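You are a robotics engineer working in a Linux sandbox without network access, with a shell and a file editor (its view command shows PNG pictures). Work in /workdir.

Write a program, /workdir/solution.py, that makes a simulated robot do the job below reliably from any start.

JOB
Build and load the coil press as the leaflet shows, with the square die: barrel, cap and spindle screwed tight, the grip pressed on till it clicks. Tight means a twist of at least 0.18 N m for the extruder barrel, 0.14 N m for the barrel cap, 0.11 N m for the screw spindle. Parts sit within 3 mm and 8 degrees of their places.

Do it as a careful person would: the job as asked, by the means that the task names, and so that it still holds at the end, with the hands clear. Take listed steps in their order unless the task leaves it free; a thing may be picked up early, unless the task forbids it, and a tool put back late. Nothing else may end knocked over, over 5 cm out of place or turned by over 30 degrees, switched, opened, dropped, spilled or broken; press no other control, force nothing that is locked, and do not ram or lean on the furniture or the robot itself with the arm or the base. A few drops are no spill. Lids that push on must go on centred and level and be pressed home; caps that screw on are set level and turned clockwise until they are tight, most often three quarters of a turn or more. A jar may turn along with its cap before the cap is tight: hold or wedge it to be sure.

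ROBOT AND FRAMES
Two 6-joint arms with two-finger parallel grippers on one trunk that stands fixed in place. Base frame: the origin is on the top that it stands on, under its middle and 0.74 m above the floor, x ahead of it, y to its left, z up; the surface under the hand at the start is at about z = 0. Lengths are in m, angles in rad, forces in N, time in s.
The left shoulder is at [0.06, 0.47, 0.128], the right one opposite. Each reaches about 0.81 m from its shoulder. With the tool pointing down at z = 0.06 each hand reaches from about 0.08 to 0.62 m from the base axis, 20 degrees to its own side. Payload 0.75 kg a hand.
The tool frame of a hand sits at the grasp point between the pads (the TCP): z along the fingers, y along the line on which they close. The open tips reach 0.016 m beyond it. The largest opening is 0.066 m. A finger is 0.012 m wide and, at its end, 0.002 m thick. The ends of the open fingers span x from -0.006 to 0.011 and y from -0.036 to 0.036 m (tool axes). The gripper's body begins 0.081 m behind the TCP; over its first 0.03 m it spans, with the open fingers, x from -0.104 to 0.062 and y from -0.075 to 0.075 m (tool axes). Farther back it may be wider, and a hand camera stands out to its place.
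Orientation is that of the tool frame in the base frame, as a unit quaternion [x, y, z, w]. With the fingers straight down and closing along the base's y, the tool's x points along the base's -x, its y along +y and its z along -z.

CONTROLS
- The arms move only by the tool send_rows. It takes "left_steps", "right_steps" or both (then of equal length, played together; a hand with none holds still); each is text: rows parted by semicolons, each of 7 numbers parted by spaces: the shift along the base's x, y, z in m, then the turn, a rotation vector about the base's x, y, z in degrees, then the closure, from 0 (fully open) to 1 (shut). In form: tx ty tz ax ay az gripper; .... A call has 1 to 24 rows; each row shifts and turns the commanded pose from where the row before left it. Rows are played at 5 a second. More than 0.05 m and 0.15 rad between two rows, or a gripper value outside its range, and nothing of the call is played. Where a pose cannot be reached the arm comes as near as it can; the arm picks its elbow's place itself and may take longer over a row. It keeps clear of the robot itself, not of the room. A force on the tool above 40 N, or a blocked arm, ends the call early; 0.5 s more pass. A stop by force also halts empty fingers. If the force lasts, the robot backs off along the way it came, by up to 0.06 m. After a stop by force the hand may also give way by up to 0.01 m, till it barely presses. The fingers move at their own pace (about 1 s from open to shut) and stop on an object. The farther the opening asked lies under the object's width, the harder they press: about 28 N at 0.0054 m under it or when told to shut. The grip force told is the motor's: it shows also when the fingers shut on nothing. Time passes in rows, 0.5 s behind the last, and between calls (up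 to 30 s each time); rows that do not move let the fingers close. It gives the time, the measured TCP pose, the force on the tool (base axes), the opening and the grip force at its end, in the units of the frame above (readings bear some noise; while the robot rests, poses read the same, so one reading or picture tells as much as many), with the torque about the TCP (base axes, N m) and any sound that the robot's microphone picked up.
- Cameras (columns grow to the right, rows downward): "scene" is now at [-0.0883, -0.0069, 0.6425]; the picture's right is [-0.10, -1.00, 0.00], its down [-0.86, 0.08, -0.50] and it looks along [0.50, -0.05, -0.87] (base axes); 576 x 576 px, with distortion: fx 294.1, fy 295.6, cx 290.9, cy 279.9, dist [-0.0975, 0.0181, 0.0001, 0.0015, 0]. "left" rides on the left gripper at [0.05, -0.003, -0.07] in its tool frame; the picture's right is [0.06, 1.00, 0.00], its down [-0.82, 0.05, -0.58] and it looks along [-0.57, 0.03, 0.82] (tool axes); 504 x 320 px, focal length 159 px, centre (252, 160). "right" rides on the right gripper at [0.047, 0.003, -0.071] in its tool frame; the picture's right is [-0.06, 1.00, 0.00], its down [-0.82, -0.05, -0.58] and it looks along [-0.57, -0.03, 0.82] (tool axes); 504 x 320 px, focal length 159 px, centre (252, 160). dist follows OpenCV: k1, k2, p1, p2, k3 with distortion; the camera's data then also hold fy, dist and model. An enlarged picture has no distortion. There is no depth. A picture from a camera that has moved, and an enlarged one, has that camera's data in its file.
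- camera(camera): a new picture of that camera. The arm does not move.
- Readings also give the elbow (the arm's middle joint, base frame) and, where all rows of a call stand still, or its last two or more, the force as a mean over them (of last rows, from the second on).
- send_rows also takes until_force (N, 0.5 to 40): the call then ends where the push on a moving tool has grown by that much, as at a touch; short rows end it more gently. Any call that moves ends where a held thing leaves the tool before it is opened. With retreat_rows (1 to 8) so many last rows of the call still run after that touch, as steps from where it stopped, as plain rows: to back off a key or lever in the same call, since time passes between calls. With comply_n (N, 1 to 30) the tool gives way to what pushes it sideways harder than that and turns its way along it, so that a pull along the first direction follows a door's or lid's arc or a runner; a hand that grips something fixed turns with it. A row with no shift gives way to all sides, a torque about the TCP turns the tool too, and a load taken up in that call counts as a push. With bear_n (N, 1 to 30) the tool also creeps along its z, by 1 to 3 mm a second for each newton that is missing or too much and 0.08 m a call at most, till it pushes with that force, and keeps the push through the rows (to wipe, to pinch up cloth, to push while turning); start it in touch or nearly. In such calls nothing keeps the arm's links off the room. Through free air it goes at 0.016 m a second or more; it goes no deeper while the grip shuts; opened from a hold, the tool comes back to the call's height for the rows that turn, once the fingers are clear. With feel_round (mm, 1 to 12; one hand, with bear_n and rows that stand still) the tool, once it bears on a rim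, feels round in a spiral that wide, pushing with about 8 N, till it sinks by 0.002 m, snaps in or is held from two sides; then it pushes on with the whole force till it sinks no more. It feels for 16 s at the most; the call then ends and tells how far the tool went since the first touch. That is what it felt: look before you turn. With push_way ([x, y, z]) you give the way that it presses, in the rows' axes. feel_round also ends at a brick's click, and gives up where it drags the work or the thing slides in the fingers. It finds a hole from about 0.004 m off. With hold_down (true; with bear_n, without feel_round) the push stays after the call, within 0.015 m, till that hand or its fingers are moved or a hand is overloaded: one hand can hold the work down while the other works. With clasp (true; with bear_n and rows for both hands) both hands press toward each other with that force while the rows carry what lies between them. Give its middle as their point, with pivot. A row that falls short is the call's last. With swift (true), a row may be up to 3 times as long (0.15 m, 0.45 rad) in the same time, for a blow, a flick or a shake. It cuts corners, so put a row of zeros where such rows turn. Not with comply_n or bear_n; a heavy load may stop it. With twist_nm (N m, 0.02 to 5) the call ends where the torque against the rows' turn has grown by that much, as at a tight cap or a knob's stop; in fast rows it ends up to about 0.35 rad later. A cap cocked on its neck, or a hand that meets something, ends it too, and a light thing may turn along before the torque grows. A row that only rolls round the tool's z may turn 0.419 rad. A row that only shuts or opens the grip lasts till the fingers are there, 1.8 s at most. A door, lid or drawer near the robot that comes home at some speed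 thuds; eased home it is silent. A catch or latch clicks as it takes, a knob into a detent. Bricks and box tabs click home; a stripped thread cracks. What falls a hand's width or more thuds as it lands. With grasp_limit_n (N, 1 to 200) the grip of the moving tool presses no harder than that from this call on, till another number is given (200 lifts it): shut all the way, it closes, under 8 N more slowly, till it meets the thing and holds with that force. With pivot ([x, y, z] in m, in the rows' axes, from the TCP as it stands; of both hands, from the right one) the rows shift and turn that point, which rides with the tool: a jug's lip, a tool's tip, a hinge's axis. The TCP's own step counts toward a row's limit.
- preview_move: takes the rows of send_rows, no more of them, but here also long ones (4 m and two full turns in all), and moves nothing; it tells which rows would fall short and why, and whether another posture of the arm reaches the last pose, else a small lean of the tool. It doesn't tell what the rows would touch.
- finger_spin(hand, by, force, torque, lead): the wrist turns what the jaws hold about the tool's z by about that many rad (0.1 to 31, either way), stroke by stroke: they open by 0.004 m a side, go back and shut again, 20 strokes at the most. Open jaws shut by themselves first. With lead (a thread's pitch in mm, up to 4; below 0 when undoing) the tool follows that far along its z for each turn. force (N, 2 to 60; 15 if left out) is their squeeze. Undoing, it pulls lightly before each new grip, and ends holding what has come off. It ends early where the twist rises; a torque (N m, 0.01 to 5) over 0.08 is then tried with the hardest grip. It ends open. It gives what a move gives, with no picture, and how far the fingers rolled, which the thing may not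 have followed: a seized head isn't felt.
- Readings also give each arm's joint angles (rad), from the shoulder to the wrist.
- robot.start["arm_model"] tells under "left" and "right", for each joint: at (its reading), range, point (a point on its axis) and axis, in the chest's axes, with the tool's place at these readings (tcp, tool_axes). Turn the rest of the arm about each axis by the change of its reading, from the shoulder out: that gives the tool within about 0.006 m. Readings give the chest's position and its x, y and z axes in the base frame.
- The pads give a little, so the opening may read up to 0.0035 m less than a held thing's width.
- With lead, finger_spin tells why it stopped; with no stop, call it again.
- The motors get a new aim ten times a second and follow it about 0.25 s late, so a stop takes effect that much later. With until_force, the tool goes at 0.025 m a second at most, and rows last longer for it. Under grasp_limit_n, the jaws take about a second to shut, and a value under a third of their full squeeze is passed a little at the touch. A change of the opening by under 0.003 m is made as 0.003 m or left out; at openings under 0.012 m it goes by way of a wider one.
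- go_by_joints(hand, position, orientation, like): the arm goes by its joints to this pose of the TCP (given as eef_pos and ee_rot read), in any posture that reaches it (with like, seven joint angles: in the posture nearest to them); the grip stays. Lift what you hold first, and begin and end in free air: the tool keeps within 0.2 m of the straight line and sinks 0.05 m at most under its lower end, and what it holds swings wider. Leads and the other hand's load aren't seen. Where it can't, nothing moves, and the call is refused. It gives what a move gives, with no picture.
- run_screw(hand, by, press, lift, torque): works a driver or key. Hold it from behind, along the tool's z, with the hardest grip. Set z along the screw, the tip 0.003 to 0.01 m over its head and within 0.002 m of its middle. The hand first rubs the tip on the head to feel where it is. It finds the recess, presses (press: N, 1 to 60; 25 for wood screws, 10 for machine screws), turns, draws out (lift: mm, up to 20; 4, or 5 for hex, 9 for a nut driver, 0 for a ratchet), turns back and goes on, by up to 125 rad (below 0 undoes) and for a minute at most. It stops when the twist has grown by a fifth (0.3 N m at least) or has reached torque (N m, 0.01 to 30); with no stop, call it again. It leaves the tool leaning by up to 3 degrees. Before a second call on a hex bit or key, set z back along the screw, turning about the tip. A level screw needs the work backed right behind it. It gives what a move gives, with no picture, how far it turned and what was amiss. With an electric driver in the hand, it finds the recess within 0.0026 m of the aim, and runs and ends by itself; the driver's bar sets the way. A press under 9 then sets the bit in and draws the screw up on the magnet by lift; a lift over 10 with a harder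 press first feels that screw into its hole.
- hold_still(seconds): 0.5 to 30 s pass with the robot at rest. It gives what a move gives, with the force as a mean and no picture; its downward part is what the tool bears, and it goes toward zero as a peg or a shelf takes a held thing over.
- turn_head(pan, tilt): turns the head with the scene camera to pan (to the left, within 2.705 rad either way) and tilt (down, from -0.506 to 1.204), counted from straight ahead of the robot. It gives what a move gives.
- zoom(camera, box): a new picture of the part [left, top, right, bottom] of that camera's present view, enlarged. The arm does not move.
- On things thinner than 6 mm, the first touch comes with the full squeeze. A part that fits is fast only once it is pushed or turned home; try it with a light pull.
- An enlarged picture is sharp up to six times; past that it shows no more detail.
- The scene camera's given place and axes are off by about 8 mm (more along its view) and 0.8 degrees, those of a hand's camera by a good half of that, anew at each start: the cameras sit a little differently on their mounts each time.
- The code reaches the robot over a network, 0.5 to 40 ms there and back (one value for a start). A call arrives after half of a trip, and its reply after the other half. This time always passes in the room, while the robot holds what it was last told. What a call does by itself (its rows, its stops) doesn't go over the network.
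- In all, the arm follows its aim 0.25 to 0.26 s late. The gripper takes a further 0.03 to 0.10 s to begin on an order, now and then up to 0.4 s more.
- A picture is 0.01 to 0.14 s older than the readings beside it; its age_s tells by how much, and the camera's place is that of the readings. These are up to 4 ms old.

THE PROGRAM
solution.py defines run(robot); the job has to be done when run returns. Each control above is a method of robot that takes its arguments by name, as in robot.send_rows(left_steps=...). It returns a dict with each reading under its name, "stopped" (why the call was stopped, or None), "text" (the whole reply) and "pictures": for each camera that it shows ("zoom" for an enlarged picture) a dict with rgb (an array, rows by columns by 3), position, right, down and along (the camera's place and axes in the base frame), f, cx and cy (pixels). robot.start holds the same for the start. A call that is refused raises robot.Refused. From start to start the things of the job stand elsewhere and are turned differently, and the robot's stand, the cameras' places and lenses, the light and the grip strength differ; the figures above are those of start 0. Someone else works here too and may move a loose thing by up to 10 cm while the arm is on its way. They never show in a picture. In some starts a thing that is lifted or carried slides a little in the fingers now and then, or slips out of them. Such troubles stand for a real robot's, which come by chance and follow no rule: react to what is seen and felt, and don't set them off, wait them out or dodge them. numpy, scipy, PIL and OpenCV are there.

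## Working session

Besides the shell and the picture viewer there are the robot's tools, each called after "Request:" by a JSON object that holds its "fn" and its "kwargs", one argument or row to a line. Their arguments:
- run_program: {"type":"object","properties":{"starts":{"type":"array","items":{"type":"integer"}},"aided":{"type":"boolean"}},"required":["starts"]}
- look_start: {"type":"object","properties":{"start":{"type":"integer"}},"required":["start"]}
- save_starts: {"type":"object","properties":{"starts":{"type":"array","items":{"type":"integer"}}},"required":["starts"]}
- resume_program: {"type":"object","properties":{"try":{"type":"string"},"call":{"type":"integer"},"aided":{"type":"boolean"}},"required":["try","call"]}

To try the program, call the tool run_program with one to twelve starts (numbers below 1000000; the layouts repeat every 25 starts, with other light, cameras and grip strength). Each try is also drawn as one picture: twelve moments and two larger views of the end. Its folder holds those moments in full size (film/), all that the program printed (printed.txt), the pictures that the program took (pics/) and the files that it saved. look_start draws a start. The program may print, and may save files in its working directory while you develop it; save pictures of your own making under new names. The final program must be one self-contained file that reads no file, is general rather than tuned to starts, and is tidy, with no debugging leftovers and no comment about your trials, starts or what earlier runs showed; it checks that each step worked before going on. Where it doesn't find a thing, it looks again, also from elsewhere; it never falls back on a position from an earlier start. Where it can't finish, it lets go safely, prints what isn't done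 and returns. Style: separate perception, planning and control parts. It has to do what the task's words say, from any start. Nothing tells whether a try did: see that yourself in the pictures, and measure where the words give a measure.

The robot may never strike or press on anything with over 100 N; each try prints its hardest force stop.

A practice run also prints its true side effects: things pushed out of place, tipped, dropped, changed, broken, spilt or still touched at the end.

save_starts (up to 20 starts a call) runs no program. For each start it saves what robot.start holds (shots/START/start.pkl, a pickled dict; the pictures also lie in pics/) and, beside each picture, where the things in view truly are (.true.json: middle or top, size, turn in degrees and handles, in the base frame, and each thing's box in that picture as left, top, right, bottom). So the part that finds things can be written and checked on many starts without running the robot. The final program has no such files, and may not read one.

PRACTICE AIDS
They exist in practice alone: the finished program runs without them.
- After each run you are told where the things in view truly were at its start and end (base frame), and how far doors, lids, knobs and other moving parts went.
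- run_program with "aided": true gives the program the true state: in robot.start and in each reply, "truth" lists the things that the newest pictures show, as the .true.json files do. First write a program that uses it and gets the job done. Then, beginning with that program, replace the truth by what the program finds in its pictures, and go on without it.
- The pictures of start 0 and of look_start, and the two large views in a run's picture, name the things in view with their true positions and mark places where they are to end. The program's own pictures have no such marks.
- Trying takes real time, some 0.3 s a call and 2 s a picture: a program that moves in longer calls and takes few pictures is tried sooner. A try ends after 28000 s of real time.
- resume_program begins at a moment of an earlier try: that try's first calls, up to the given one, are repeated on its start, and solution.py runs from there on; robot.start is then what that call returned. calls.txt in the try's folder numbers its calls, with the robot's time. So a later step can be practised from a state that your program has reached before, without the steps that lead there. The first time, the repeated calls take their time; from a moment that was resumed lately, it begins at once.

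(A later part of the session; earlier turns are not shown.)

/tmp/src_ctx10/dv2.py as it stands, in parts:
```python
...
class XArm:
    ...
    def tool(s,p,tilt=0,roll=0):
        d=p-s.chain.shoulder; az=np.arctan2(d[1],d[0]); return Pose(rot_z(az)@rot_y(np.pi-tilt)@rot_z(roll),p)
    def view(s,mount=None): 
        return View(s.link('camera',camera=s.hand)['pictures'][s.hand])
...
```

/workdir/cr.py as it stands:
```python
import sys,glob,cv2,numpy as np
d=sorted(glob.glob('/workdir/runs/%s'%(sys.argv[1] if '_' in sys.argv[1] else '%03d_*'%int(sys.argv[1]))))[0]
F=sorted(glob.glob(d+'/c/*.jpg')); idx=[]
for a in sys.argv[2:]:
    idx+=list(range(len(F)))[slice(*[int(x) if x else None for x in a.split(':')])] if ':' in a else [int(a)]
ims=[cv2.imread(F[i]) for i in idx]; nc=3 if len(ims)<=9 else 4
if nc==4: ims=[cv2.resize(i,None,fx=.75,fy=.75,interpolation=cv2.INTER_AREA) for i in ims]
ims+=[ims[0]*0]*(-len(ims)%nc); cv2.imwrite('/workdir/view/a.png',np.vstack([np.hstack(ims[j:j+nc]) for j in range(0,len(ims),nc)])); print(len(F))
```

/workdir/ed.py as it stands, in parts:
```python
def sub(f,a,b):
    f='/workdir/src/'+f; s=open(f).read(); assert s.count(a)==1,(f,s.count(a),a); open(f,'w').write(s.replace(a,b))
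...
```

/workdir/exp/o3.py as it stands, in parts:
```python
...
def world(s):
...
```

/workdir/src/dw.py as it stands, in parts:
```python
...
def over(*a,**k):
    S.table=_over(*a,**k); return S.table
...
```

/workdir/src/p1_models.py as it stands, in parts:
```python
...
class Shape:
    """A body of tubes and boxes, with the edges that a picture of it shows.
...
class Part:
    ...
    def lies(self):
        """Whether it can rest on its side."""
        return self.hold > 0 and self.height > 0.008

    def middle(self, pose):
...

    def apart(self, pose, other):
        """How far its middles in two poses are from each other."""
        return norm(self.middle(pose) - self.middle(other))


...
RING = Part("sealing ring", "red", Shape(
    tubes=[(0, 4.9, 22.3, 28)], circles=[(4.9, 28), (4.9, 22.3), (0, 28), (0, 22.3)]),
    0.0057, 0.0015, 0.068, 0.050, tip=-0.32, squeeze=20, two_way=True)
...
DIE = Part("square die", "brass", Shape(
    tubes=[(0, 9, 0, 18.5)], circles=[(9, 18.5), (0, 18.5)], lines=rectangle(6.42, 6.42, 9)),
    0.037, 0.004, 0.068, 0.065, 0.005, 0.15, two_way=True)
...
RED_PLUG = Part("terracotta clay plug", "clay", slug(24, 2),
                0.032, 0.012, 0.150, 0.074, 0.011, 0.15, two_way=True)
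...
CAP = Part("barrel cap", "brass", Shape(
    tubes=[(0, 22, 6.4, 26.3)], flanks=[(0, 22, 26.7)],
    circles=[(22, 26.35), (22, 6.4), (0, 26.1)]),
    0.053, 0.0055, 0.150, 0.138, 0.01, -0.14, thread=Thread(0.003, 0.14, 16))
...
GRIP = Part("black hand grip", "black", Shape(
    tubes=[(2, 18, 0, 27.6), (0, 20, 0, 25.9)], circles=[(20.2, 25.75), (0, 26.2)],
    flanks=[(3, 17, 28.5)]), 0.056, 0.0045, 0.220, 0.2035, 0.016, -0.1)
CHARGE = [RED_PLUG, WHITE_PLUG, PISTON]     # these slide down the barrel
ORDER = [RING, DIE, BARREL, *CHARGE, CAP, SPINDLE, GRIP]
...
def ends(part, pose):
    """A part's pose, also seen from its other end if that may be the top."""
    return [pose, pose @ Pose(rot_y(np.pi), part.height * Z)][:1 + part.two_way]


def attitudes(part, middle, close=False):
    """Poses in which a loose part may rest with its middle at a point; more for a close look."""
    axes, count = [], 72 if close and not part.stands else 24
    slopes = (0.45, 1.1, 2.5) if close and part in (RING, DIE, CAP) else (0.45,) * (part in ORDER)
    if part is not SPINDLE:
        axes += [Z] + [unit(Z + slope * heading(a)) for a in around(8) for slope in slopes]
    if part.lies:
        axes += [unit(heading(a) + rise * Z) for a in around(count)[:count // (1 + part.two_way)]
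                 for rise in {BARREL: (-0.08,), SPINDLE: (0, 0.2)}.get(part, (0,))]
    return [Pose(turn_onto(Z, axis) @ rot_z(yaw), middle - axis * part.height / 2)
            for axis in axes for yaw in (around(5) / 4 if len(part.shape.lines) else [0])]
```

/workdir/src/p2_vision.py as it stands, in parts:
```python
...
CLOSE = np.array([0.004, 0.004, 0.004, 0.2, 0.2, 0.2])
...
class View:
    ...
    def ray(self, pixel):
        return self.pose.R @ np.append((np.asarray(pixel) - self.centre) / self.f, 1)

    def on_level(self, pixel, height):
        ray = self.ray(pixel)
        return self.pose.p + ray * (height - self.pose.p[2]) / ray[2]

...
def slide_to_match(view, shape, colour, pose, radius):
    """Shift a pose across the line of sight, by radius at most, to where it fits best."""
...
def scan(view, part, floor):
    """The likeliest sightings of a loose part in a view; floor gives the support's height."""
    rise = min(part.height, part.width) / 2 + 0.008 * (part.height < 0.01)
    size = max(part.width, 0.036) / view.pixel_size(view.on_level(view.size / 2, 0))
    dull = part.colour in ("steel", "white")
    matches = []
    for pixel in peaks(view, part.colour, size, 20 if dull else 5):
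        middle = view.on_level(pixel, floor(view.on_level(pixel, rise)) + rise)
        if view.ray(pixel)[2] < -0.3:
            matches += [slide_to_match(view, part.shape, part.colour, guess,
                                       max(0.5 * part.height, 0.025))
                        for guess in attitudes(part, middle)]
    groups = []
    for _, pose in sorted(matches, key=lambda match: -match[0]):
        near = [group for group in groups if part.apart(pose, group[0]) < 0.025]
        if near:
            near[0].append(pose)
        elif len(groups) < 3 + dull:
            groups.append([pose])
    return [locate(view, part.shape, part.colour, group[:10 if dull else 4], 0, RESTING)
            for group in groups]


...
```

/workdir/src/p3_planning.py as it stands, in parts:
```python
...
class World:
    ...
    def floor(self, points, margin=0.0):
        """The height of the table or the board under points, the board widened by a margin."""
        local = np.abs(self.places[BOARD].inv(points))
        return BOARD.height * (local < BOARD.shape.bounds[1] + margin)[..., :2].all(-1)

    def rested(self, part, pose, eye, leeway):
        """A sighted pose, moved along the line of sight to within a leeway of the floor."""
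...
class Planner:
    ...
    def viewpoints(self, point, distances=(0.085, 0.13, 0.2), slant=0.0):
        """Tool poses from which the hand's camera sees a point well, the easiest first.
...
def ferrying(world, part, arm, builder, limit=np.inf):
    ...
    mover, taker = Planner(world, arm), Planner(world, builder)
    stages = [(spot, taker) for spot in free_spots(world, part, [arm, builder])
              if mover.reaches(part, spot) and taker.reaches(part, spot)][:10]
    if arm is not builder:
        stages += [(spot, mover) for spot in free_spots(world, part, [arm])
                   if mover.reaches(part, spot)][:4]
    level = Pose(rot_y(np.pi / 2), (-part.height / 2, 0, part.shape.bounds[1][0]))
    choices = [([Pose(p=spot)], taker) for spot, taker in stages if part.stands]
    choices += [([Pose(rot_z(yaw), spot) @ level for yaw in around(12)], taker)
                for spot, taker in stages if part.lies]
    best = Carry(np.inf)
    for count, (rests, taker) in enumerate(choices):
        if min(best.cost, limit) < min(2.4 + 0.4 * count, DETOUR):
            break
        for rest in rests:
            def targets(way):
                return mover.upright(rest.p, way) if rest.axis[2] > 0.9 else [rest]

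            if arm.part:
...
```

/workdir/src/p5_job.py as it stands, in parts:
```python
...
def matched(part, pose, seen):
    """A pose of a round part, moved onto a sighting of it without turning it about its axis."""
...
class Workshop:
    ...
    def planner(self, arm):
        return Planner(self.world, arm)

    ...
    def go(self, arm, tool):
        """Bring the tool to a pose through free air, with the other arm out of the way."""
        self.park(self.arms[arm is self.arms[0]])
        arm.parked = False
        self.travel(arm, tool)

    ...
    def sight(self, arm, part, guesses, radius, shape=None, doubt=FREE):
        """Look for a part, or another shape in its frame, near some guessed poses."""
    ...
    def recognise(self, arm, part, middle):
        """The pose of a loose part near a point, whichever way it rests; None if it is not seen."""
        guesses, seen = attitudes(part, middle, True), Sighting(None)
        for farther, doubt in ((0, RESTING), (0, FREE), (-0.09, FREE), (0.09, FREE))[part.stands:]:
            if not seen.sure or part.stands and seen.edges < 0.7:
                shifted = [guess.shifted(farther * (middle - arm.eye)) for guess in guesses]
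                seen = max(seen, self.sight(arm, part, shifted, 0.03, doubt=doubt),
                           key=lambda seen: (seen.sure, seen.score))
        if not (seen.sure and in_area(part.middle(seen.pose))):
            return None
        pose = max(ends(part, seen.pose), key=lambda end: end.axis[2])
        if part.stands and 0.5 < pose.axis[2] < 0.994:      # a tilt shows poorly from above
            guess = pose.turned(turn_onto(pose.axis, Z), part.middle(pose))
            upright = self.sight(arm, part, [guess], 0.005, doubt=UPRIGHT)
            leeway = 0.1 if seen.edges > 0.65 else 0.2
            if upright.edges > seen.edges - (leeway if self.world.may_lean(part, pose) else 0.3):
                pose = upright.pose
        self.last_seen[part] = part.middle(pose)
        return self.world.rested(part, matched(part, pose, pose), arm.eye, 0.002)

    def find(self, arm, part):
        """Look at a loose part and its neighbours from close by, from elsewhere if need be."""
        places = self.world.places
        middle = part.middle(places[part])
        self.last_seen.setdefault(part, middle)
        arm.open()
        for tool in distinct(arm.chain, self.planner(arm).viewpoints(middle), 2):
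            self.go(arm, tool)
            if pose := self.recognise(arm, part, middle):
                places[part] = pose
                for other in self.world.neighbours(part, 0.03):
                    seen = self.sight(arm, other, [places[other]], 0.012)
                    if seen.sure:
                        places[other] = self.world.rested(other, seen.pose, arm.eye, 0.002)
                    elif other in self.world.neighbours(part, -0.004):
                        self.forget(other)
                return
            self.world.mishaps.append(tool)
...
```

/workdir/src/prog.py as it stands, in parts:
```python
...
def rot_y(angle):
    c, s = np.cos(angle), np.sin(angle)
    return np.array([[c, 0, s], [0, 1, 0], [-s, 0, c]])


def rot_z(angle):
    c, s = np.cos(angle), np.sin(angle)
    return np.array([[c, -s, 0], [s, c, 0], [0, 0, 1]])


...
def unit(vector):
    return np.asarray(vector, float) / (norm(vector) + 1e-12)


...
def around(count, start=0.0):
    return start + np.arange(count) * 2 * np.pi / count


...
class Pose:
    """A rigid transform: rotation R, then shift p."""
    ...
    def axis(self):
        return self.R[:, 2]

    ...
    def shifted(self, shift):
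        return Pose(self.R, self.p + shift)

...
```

Request:
{"fn": "run_program", "kwargs": {
  "starts": [425,426]
}}

```text
start 425: the program ran to its end; ended at 289 s after 92 calls; force stops 0; side effects: none; picture: runs/065_start425/film.png
truly, at the start (base frame, m): extruder stand middle [0.53, -0.075, 0.046], turned 90.0 degrees; sealing ring middle [0.49, -0.345, 0.023], turned 90.0 degrees; square die middle [0.58, -0.295, 0.023], turned 90.0 degrees; terracotta clay plug middle [0.366, 0.052, 0.018], turned -136.0 degrees; white clay plug middle [0.351, 0.119, 0.016], turned 93.0 degrees; extruder piston middle [0.573, 0.119, 0.022], turned -99.0 degrees; extruder barrel middle [0.436, -0.255, 0.037], turned -52.0 degrees; barrel cap middle [0.395, -0.042, 0.023], turned 157.0 degrees; screw spindle middle [0.446, 0.288, 0.012], turned 10.0 degrees; black hand grip middle [0.549, 0.269, 0.021], turned 152.0 degrees; coil press leaflet middle [0.207, -0.02, 0.133], turned 91.0 degrees; coil press ware board middle [0.51, -0.075, 0.02], turned 90.0 degrees; strap die middle [0.58, -0.225, 0.023], turned 90.0 degrees; teal t-shirt middle [0.382, 0.415, 0.035], its own corners (two of the hem, then the upper outer ends) [[0.462, 0.409, 0.002], [0.383, 0.389, 0.001], [0.364, 0.513, 0.001], [0.442, 0.341, 0.003]], the middle of its top edge [0.289, 0.467, 0.002], 18% lying open; round die middle [0.58, -0.365, 0.023], turned 90.0 degrees
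truly, at the end (base frame, m): extruder stand middle [0.53, -0.075, 0.046], turned 90.0 degrees; sealing ring middle [0.49, -0.345, 0.023], turned 90.0 degrees; square die middle [0.58, -0.295, 0.023], turned 90.0 degrees; terracotta clay plug middle [0.366, 0.052, 0.018], turned -136.0 degrees; white clay plug middle [0.351, 0.119, 0.016], turned 93.0 degrees; extruder piston middle [0.573, 0.119, 0.022], turned -99.0 degrees; extruder barrel middle [0.457, -0.239, 0.037], turned 30.0 degrees; barrel cap middle [0.395, -0.042, 0.023], turned 157.0 degrees; screw spindle middle [0.446, 0.288, 0.012], turned 10.0 degrees; black hand grip middle [0.546, 0.304, 0.01], turned -150.0 degrees; coil press ware board middle [0.51, -0.075, 0.02], turned 90.0 degrees; coil press leaflet middle [0.207, -0.02, 0.133], turned 91.0 degrees; strap die middle [0.58, -0.225, 0.023], turned 90.0 degrees; teal t-shirt middle [0.382, 0.415, 0.035], its own corners (two of the hem, then the upper outer ends) [[0.462, 0.409, 0.002], [0.383, 0.389, 0.001], [0.364, 0.513, 0.001], [0.442, 0.341, 0.003]], the middle of its top edge [0.289, 0.467, 0.002], 18% lying open; round die middle [0.58, -0.365, 0.023], turned 90.0 degrees; folded teal t-shirt middle [0.546, 0.668, 0.031], turned 91.0 degrees
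#80 flip trouble the fingers missed the black hand grip
#84 flip trouble no carry
#89 flip trouble no carry
#92 flip trouble no carry

start 426: the program ran to its end; ended at 370 s after 151 calls; force stops 0; side effects: none; picture: runs/065_start426/film.png
truly, at the start (base frame, m): extruder stand middle [0.53, -0.075, 0.046], turned 90.0 degrees; sealing ring middle [0.49, -0.345, 0.023], turned 90.0 degrees; square die middle [0.58, -0.295, 0.023], turned 90.0 degrees; terracotta clay plug middle [0.393, -0.024, 0.024], turned 56.0 degrees; white clay plug middle [0.508, 0.122, 0.024], turned -123.0 degrees; extruder piston middle [0.399, 0.106, 0.022], turned 154.0 degrees; extruder barrel middle [0.399, -0.265, 0.036], turned -172.0 degrees; barrel cap middle [0.667, 0.171, 0.011], turned 81.0 degrees; screw spindle middle [0.618, 0.256, 0.021], turned 129.0 degrees; black hand grip middle [0.49, 0.22, 0.022], turned -23.0 degrees; coil press leaflet middle [0.213, -0.087, 0.133], turned 90.0 degrees; strap die middle [0.58, -0.225, 0.023], turned 90.0 degrees; coil press ware board middle [0.51, -0.075, 0.02], turned 90.0 degrees; round die middle [0.58, -0.365, 0.023], turned 90.0 degrees; teal t-shirt middle [0.382, 0.415, 0.035], its own corners (two of the hem, then the upper outer ends) [[0.462, 0.409, 0.002], [0.383, 0.389, 0.001], [0.364, 0.513, 0.001], [0.442, 0.342, 0.003]], the middle of its top edge [0.289, 0.467, 0.002], 18% lying open; blue towel middle [0.323, -0.541, 0.019], its own corners [[0.266, -0.623, 0.001], [0.216, -0.476, 0.002], [0.312, -0.466, 0.029], [0.437, -0.581, 0.001]], 25% lying open
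truly, at the end (base frame, m): extruder stand middle [0.53, -0.075, 0.046], turned 90.0 degrees; sealing ring middle [0.49, -0.345, 0.023], turned 90.0 degrees; square die middle [0.58, -0.295, 0.023], turned 90.0 degrees; terracotta clay plug middle [0.393, -0.024, 0.024], turned 56.0 degrees; white clay plug middle [0.508, 0.122, 0.024], turned -123.0 degrees; extruder piston middle [0.394, 0.116, 0.022], turned 154.0 degrees; extruder barrel middle [0.4, -0.271, 0.035], turned -109.0 degrees; barrel cap middle [0.432, 0.091, 0.023], turned 172.0 degrees; screw spindle middle [0.617, 0.26, 0.021], turned 127.0 degrees; black hand grip middle [0.515, 0.229, 0.022], turned -100.0 degrees; coil press ware board middle [0.51, -0.075, 0.02], turned 90.0 degrees; coil press leaflet middle [0.213, -0.087, 0.133], turned 90.0 degrees; blue towel middle [0.323, -0.541, 0.019], its own corners [[0.266, -0.623, 0.001], [0.216, -0.476, 0.002], [0.312, -0.466, 0.029], [0.437, -0.581, 0.001]], 25% lying open; strap die middle [0.58, -0.225, 0.023], turned 90.0 degrees; teal t-shirt middle [0.382, 0.415, 0.035], its own corners (two of the hem, then the upper outer ends) [[0.462, 0.409, 0.002], [0.383, 0.389, 0.001], [0.364, 0.513, 0.001], [0.442, 0.342, 0.003]], the middle of its top edge [0.289, 0.467, 0.002], 18% lying open; round die middle [0.58, -0.365, 0.023], turned 90.0 degrees
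#151 flip trouble the barrel cap is not where it was seen
```

```bash
cd /workdir && for r in 425 426; do sed -n '/checkpoint setup/,$p' runs/065_start$r/trace.txt | cut -c1-170; done
```

```text
#64 t218 checkpoint setup call 64
#70 t233  c14 l ck hand grip [559.5 259.8 2.6](-0.25 -0.26 0.93) e0.49 c1.00 s0.44 d [-6.1 -11.9 0.7] 0.3s
#71 t233  c15 l ck hand grip [557.9 265.7 15.8](-0.47 0.15 0.87) e0.68 c0.99 s0.67 d [-5.8 -5.6 0.8] 0.3s
#72 t233  c16 l ck hand grip [563.2 251.7 -10.3](0.01 -0.33 0.94) e0.41 c0.99 s0.42 d [-3.8 -17.0 0.4] 0.4s
#73 t233  c17 l ck hand grip [550.7 265.1 15.1](0.00 -0.00 1.00) e0.41 c0.99 s0.41 d [-2.5 -2.1 0.6] 0.2s
#73 t233 flip carry 1.2949651882640307
#73 t233 PICK l black hand grip cost 1.3 lean -20 tool [ 0.15 -0.11 -0.98] -> [522.6 210.7 39.6](0.00 1.00 0.00)
#76 t239  c18 l ck hand grip [553.3 264.9 18.6](-0.56 -0.06 0.82) e0.49 c1.00 s0.46 d [-5.0 -3.5 0.8] 0.2s
#78 t242 shut 200 op 0.0 F 26
#80 t246 >> flip trouble the fingers missed the black hand grip
#83 t249  c19 l ck hand grip [544.3 297.2 9.6](0.04 0.17 0.98) e0.65 c0.99 s0.63 d [-1.3 34.2 -11.1] 0.3s
#84 t249  c20 l ck hand grip [548.9 297.4 1.9](-0.06 0.07 1.00) e0.73 c0.99 s0.69 d [6.7 29.5 -31.4] 0.3s
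#84 t249 flip carry inf
#84 t249 >> flip trouble no carry
#89 t272  c21 r barrel cap [395.6 -44.6 10.2](-0.02 -0.03 1.00) e0.83 c1.00 s0.85 d [0.3 0.2 -2.7] 0.4s
#89 t272 flip carry inf
#89 t272 >> flip trouble no carry
#92 t289  c22 r barrel cap [395.7 -44.5 10.2](-0.03 -0.03 1.00) e0.81 c1.00 s0.82 d [0.2 0.3 -0.8] 0.4s
#92 t289 flip carry inf
#92 t289 >> flip trouble no carry
#92 t289 checkpoint flipped call 92
#92 t289 end wall 227 cpu 114 {'turn_head': array([1.  , 0.34, 0.  ]), 'camera': array([1.  , 0.65, 0.  ]), 'send_rows': array([ 53.  ,  54.81, 842.  ]), 'zoom': array([3
#61 t199 checkpoint setup call 61
#67 t215  c14 l ck hand grip [494.8 221.3 17.4](-0.00 0.00 1.00) e0.72 c0.98 s0.72 d [2.6 1.6 4.2] 0.3s
#68 t215  c15 l wooden block [441.0 204.7 11.0](0.00 0.01 1.00) e0.81 c0.80 s0.47 d [0.3 -1.1 2.0] 0.3s
#68 t215 flip carry 1.1005923548748786
#68 t215 PICK l black hand grip cost 1.1 lean 40 tool [ 0.63  0.11 -0.77] -> [522.6 222.6 39.6](0.00 1.00 0.00)
#71 t228  c16 l ck hand grip [493.0 223.5 11.4](0.01 -0.01 1.00) e0.72 c1.00 s0.62 d [-2.8 3.2 -2.6] 0.2s
#74 t232 shut 200 op 55.1 F 32
#76 t233  c17 l ck hand grip [492.9 221.8 49.5](0.01 -0.01 1.00) e0.78 c1.00 s0.52 d [0.3 1.1 -0.9] 0.3s
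#76 t233 held [12.1 0.0 21.8](-0.65 -0.01 -0.76) op 0.0551
#76 t233 picked held [12.1 0.0 21.8](-0.65 -0.01 -0.76) op 0.0551
#76 t233 LAY l black hand grip [522.6 222.6 39.6](0.00 1.00 0.00)
#79 t243  c18 l ck hand grip [524.8 225.5 80.5](0.01 1.00 0.00) e0.78 c1.00 s0.55 d [-0.0 0.0 0.1] 0.3s
#79 t243 held [12.2 0.1 21.7](-0.65 -0.01 -0.76) op 0.0551
#88 t259  c19 l ck hand grip [518.1 219.6 43.2](0.01 1.00 -0.01) e0.83 c0.92 s0.72 d [-4.0 -1.5 -2.2] 0.3s
#89 t259  c20 l wooden block [441.5 207.0 13.0](-0.01 -0.02 1.00) e0.88 c0.82 s0.32 d [0.2 1.6 1.6] 0.3s
#89 t259 flip carry 2.23204940656586
#89 t259 PICK l black hand grip cost 2.2 lean 49 tool [ 0.26  0.64 -0.72] -> [522.6 232.6 32.0](0.00 0.00 -1.00)
#93 t272  c21 l ck hand grip [516.3 217.1 41.9](-0.00 1.00 -0.00) e0.70 c1.00 s0.68 d [-2.3 -2.1 0.1] 0.2s
#97 t277 shut 200 op 55.1 F 32
#99 t278  c22 l ck hand grip [517.8 215.1 79.9](-0.00 1.00 0.00) e0.82 c1.00 s0.78 d [0.2 -0.6 -2.2] 0.2s
#99 t278 held [10.1 -0.3 8.9](-0.76 -0.00 0.65) op 0.0551
#99 t278 picked held [10.1 -0.3 8.9](-0.76 -0.00 0.65) op 0.0551
#99 t278 LAY l black hand grip [522.6 232.6 32.0](0.00 0.00 -1.00)
#102 t288  c23 l ck hand grip [525.6 232.9 72.6](0.01 0.01 -1.00) e0.67 c1.00 s0.63 d [-0.0 0.1 0.1] 0.3s
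#102 t288 held [10.1 -0.3 8.8](-0.76 0.00 0.65) op 0.0551
#110 t302  c24 l ck hand grip [518.1 231.5 42.3](-0.00 0.00 -1.00) e0.68 c0.97 s0.68 d [-5.9 -0.1 2.1] 0.2s
#112 t306  c25 l ck hand grip [516.6 229.7 39.6](-0.02 0.01 -1.00) e0.67 c0.94 s0.64 d [-7.6 -1.9 -0.5] 0.2s
#115 t312  c26 l ck hand grip [518.3 230.1 41.9](-0.01 -0.01 -1.00) e0.69 c0.98 s0.69 d [-5.7 -1.6 1.8] 0.2s
#119 t320  c27 l barrel cap [672.6 172.9 0.4](0.03 -0.00 1.00) e0.81 c0.98 s0.81 d [-0.1 -0.7 2.0] 0.5s
#119 t320 flip carry 1.471675620152701
#119 t320 PICK l barrel cap cost 1.5 lean 46 tool [ 0.71 -0.12 -0.69] -> [417.7 42.7 38.3](0.50 0.87 0.00)
#123 t331  c28 l barrel cap [674.4 174.8 -0.3](0.00 -0.01 1.00) e0.69 c1.00 s0.58 d [1.5 1.8 -0.7] 0.2s
#130 t339 shut 200 op 52.7 F 33
#132 t340  c29 l barrel cap [681.3 188.1 4.6](-0.02 0.01 1.00) e0.36 c1.00 s0.29 d [9.4 -0.6 0.0] 0.4s
#133 t340  c30 l barrel cap [674.3 189.3 4.8](-0.10 0.02 0.99) e0.66 c1.00 s0.44 d [-3.3 1.3 -0.6] 0.3s
#133 t340 held [14.6 0.1 25.4](-0.61 -0.01 -0.80) op 0.0529
#133 t340 picked held [14.6 0.1 25.4](-0.61 -0.01 -0.80) op 0.0529
#133 t340 LAY l barrel cap [417.7 42.7 38.3](0.50 0.87 0.00)
#136 t350  c31 l barrel cap [413.2 36.4 73.7](0.43 0.85 0.31) e0.81 c1.00 s0.75 d [-0.3 -1.2 -1.4] 0.3s
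#136 t350 held [13.0 -0.0 28.2](-0.47 -0.00 -0.88) op 0.0521
#145 t364  c32 l barrel cap [419.8 81.6 28.7](0.86 0.50 0.02) e0.36 c0.88 s0.32 d [7.1 39.4 -13.8] 0.5s
#146 t364  c33 l barrel cap [437.7 86.1 29.3](-1.00 0.03 0.05) e0.32 c0.84 s0.25 d [9.5 34.0 -25.7] 0.4s
#147 t364  c34 l barrel cap [443.7 90.3 10.8](-0.55 -0.83 -0.06) e0.34 c0.85 s0.26 d [10.4 38.2 -19.8] 0.4s
#149 t369  c35 l barrel cap [424.9 73.4 45.4](0.69 0.72 -0.01) e0.37 c0.65 s0.26 d [10.3 33.7 2.5] 0.4s
#150 t369  c36 l barrel cap [412.2 79.4 55.8](0.95 0.32 -0.03) e0.34 c0.75 s0.26 d [6.2 32.5 -0.3] 0.3s
#151 t369  c37 l barrel cap [435.2 71.5 20.8](0.02 0.93 0.38) e0.26 c0.82 s0.23 d [7.3 36.8 -4.7] 0.4s
#151 t369 >> flip trouble the barrel cap is not where it was seen
#151 t369 checkpoint flipped call 151
#151 t369 end wall 249 cpu 97 {'turn_head': array([1.  , 0.33, 0.  ]), 'camera': array([1.  , 0.61, 0.  ]), 'send_rows': array([  97.  ,   86.22, 1150.  ]), 'zoom': array
```

```bash
cd /workdir && python cr.py 065_start426 19 21 24 25 26 29 30 31 32 && cp view/a.png view/b.png && python cr.py 065_start425 14 15 16 17 18 19
```

```text
38
23
```

View /workdir/view/b.png

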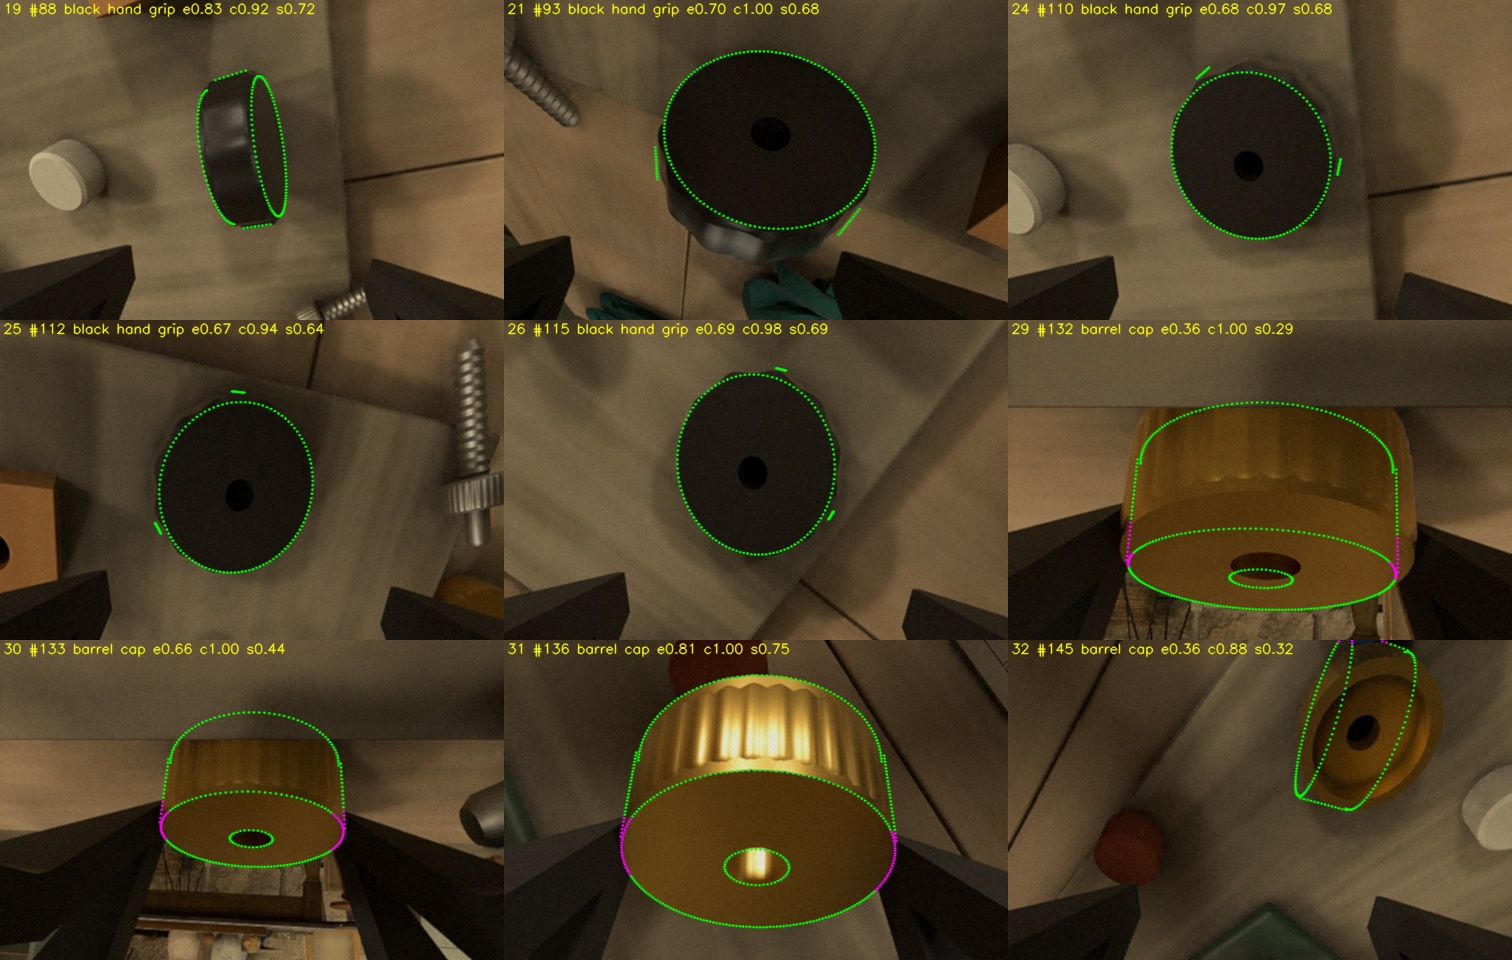

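View /workdir/view/a.png

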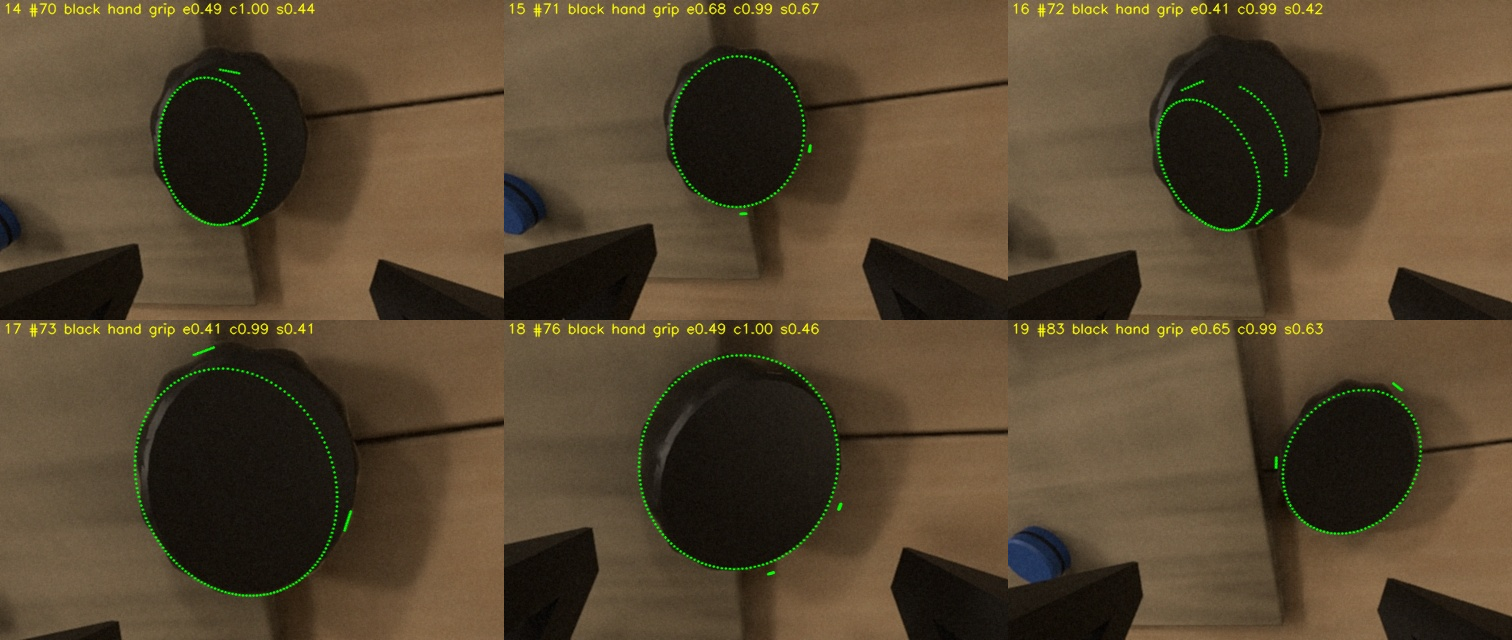

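```bash
cd /workdir && cat > /tmp/e.py <<'E'
from ed import *
sub('p1_models.py','''        return self.hold > 0 and self.height > 0.008
''','''        return self.hold > 0 and self.height > 0.015
''')
sub('p1_models.py','''    def apart(self, pose, other):''','''    def flipped(self, pose):
        """The pose with the part's ends changed over."""
        return pose @ Pose(rot_y(np.pi), self.height * Z)

    def apart(self, pose, other):''')
sub('p1_models.py','''    return [pose, pose @ Pose(rot_y(np.pi), part.height * Z)][:1 + part.two_way]''','''    return [pose, part.flipped(pose)][:1 + part.two_way]''')
sub('p1_models.py','''CHARGE = [RED_PLUG''','''UNDERSIDES = {CAP: Shape(tubes=[(0, 22, 0, 26.3)], circles=[(0, 21.5)]),
              GRIP: Shape(tubes=[(0, 20, 0, 26.2)], circles=[(0, 4.8)])}    # what tells them apart
CHARGE = [RED_PLUG''')
sub('p1_models.py','''    slopes = (0.45, 1.1, 2.5) if close and part in (RING, DIE, CAP) else (0.45,) * (part in ORDER)
''','''    discs = RING, DIE, CAP, GRIP
    slopes = (0.45, 1.1, 2.5) if close and part in discs else (0.45,) * (part in ORDER)
''')
sub('p2_vision.py','''        middle = view.on_level(pixel, floor(view.on_level(pixel, rise)) + rise)
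        if view.ray(pixel)[2] < -0.3:
            matches += [slide_to_match(view, part.shape, part.colour, guess,
                                       max(0.5 * part.height, 0.025))
                        for guess in attitudes(part, middle)]
''','''        ground = floor(view.on_level(pixel, rise))
        middle, on_side = (view.on_level(pixel, ground + up) for up in (rise, part.width / 2))
        if view.ray(pixel)[2] < -0.3:
            matches += [slide_to_match(view, part.shape, part.colour,
                                       guess.shifted((guess.axis[2] < 0.5) * (on_side - middle)),
                                       max(0.5 * part.height, 0.025))
                        for guess in attitudes(part, middle)]
''')
sub('p3_planning.py','''    choices += [([Pose(rot_z(yaw), spot) @ level for yaw in around(12)], taker)
                for spot, taker in stages if part.lies]
''','''    upright = (arm.load if arm.part else world.places[part]).axis[2] > 0.75
    if part.lies and not (part in UNDERSIDES and upright):     # these may topple from their rims
        choices += [([Pose(rot_z(yaw), spot) @ level for yaw in around(12)], taker)
                    for spot, taker in stages]
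''')
sub('p5_job.py','''        self.last_seen[part] = part.middle(pose)
        return self.world.rested(part, matched(part, pose, pose), arm.eye, 0.002)
''','''        self.last_seen[part] = part.middle(pose)
        pose = self.world.rested(part, matched(part, pose, pose), arm.eye, 0.002)
        return self.right_way(arm, part, pose) if part in UNDERSIDES else pose

    def right_way(self, arm, part, pose):
        """The pose of the cap or the grip, its underside told from its top by a look at one end."""
        middle, seen = part.middle(pose), pose

        def facing(tool):
            return abs(unit(tool(arm.mount.p) - middle) @ pose.axis)

        tools = [arm.pose] if facing(arm.pose) > 0.5 else self.planner(arm).viewpoints(middle)
        if tools and facing(arm.pose) <= 0.5:
            self.go(arm, max(tools, key=lambda tool: min(facing(tool), 0.6)))
            seen = matched(part, pose, self.sight(arm, part, [pose], 0.012).pose)
        if pose.axis @ (arm.eye - middle) > 0:
            pose, seen = part.flipped(pose), part.flipped(seen)
        hollow = self.sight(arm, part, [seen], 0.004, UNDERSIDES[part], CLOSE).score > 0.45
        return pose if hollow else part.flipped(pose)
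''')
E
PYTHONPATH=. python /tmp/e.py; python build.py; cat src/off.py; cat exp/s14.py | head -40; cat /tmp/b0.txt | awk '{print}' | tail -40
```

```text
"""Offline replay of saved views."""
from dw import *
def rundir(p): return sorted(glob.glob('/workdir/runs/%s*'%p))[0]
def getview(run,i):
    d=pickle.load(open(rundir(run)+'/v/%03d.pkl'%i,'rb')); rgb=cv2.imdecode(d['jpg'],1)
    v=View(dict(rgb=rgb,f=d['f'],cx=d['centre'][0]+.5,cy=d['centre'][1]+.5),d['pose']); v.free=np.unpackbits(d['free'])[:v.free.size].reshape(v.free.shape)
    return v,d
def picview(f):
    j=json.load(open(f[:-4]+'.json')); j['rgb']=cv2.imread(f)[:,:,::-1].copy(); return j
import sys; sys.path.insert(0,'/workdir/exp')
from s1 import *
w=pickle.load(open(rundir('060_start309')+'/ck_setup.pkl','rb'))
d=rundir(sys.argv[1]); sc,V=tiles(d)
_f=prog.fit_leaflet
def ff(t,p,b):
    r=_f(t,p,b); print('  fit',p.sum(),'%.2f'%r[0],pp(r[1]),'%.0f'%np.degrees(r[1].yaw)); return r
prog.fit_leaflet=ff
T=w.table_view(V,COARSE); L=find_leaflet(T); print(pp(L),np.degrees(L.yaw))
coarse,fine=overhead(V,*AREA,COARSE),overhead(V,*AREA,FINE)
for t,face in product((coarse,fine),leaflet_faces(L)): t.hide(face,3)
r=find_flat(coarse,BOARD.shape,[*np.mean(AREA,axis=0),0],.33); print('rough',pp(r.pose),r.score)
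B=find_board(coarse,fine,[*np.mean(AREA,axis=0),0]); print(pp(B.pose),B.score,B.edges)
B2=find_board(coarse,fine,[.51,-.073,0]); print(pp(B2.pose),B2.score,B2.edges)
im=fine.rgb[:,:,::-1].copy(); im[fine.free==0]=im[fine.free==0]*.7
draw(fine,BOARD.shape,B.pose,im,1); draw(fine,BOARD.shape,Pose(rot_z(np.radians(88)),(.511,-.073,0)),im,1,(255,255,0));draw(fine,BOARD.shape,r.pose,im,1,(0,0,255)); draw(fine,LEAFLET_EDGES,L,im,1,(0,255,255))
cv2.imwrite('/workdir/view/a.png',im)
/053 167 B 510 -77 z-3 s0.52 stand e0.64 -52 -65 L -267 41 89 15s
/053 177 B 497 -82 z8 s0.54 stand e0.65 26 -5 L -265 43 92 18s
/053 179 B 522 -77 z-4 s0.57 stand e0.61 21 0 L -294 -25 92 18s
/053 180 B 511 -66 z9 s0.45 stand e0.55 31 39 L -278 -1 90 19s
/053 181 B 513 -70 z-6 s0.69 stand e0.63 20 -2 L -299 41 79 16s
/053 182 B 517 -75 z7 s0.47 stand e0.60 23 3 L -302 -2 90 17s
/053 184 B 512 -72 z9 s0.66 stand e0.66 20 -0 L -288 10 89 15s
/053 185 B 499 -81 z4 s0.46 stand e0.53 -33 -29 L -306 -46 103 15s
/053 188 B 161 -36 z45 s0.48 stand e0.34 -58 -7 L 272 69 -85 17s
/053 190 B 514 -81 z-5 s0.71 stand e0.50 96 223 L -286 -8 88 19s
/053 194 B 520 -79 z7 s0.56 stand e0.60 8 25 L -306 8 100 20s
/053 197 B 494 -54 z-14 s0.71 stand e0.64 21 -1 L -287 7 92 18s
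/054 167 B 505 -64 z6 s0.45 stand e0.63 -51 -67 L -267 37 90 20s
/054 179 B 508 -51 z-29 s0.43 stand e0.57 22 -1 L -291 -31 92 20s
/054 180 B 514 -75 z30 s0.66 stand e0.57 26 42 L -281 -2 91 31s
/054 181 B 502 -71 z-4 s0.51 stand e0.62 24 -2 L -294 40 79 29s
/054 185 B 495 -100 z7 s0.62 stand e0.54 -31 -32 L -306 -38 101 31s
/054 188 B 182 -29 z8 s0.54 stand e0.60 -41 -26 L 288 37 -87 29s
/054 211 B 516 -96 z-9 s0.51 stand e0.62 23 -11 L -269 28 91 22s
/054 212 B 508 -44 z-1 s0.43 stand e0.61 54 7 L -262 40 92 21s
/054 216 B 489 -75 z-15 s0.49 stand e0.62 24 -1 L -286 10 89 22s
/054 218 B 511 -97 z10 s0.45 stand e0.61 25 2 L -294 111 88 21s
/054 220 B 494 -76 z-21 s0.48 stand e0.56 27 -1 L -292 94 90 21s
/054 221 B 499 -93 z2 s0.39 stand e0.61 22 4 L -299 42 94 19s
/055 223 B 506 -69 z14 s0.50 stand e0.55 14 -29 L -298 22 76 19s
/055 224 B 521 -77 z-17 s0.59 stand e0.60 21 -1 L -297 87 85 17s
/055 227 B 499 -80 z-14 s0.47 stand e0.60 24 -4 L -264 46 92 17s
/055 229 B 524 -52 z-8 s0.56 stand e0.63 21 1 L -294 -30 93 18s
/055 230 B 510 -55 z-20 s0.49 stand e0.56 27 39 L -281 -3 90 20s
/055 233 B 192 -13 z-16 s0.58 stand e0.71 -17 -4 L 300 18 -92 20s
```

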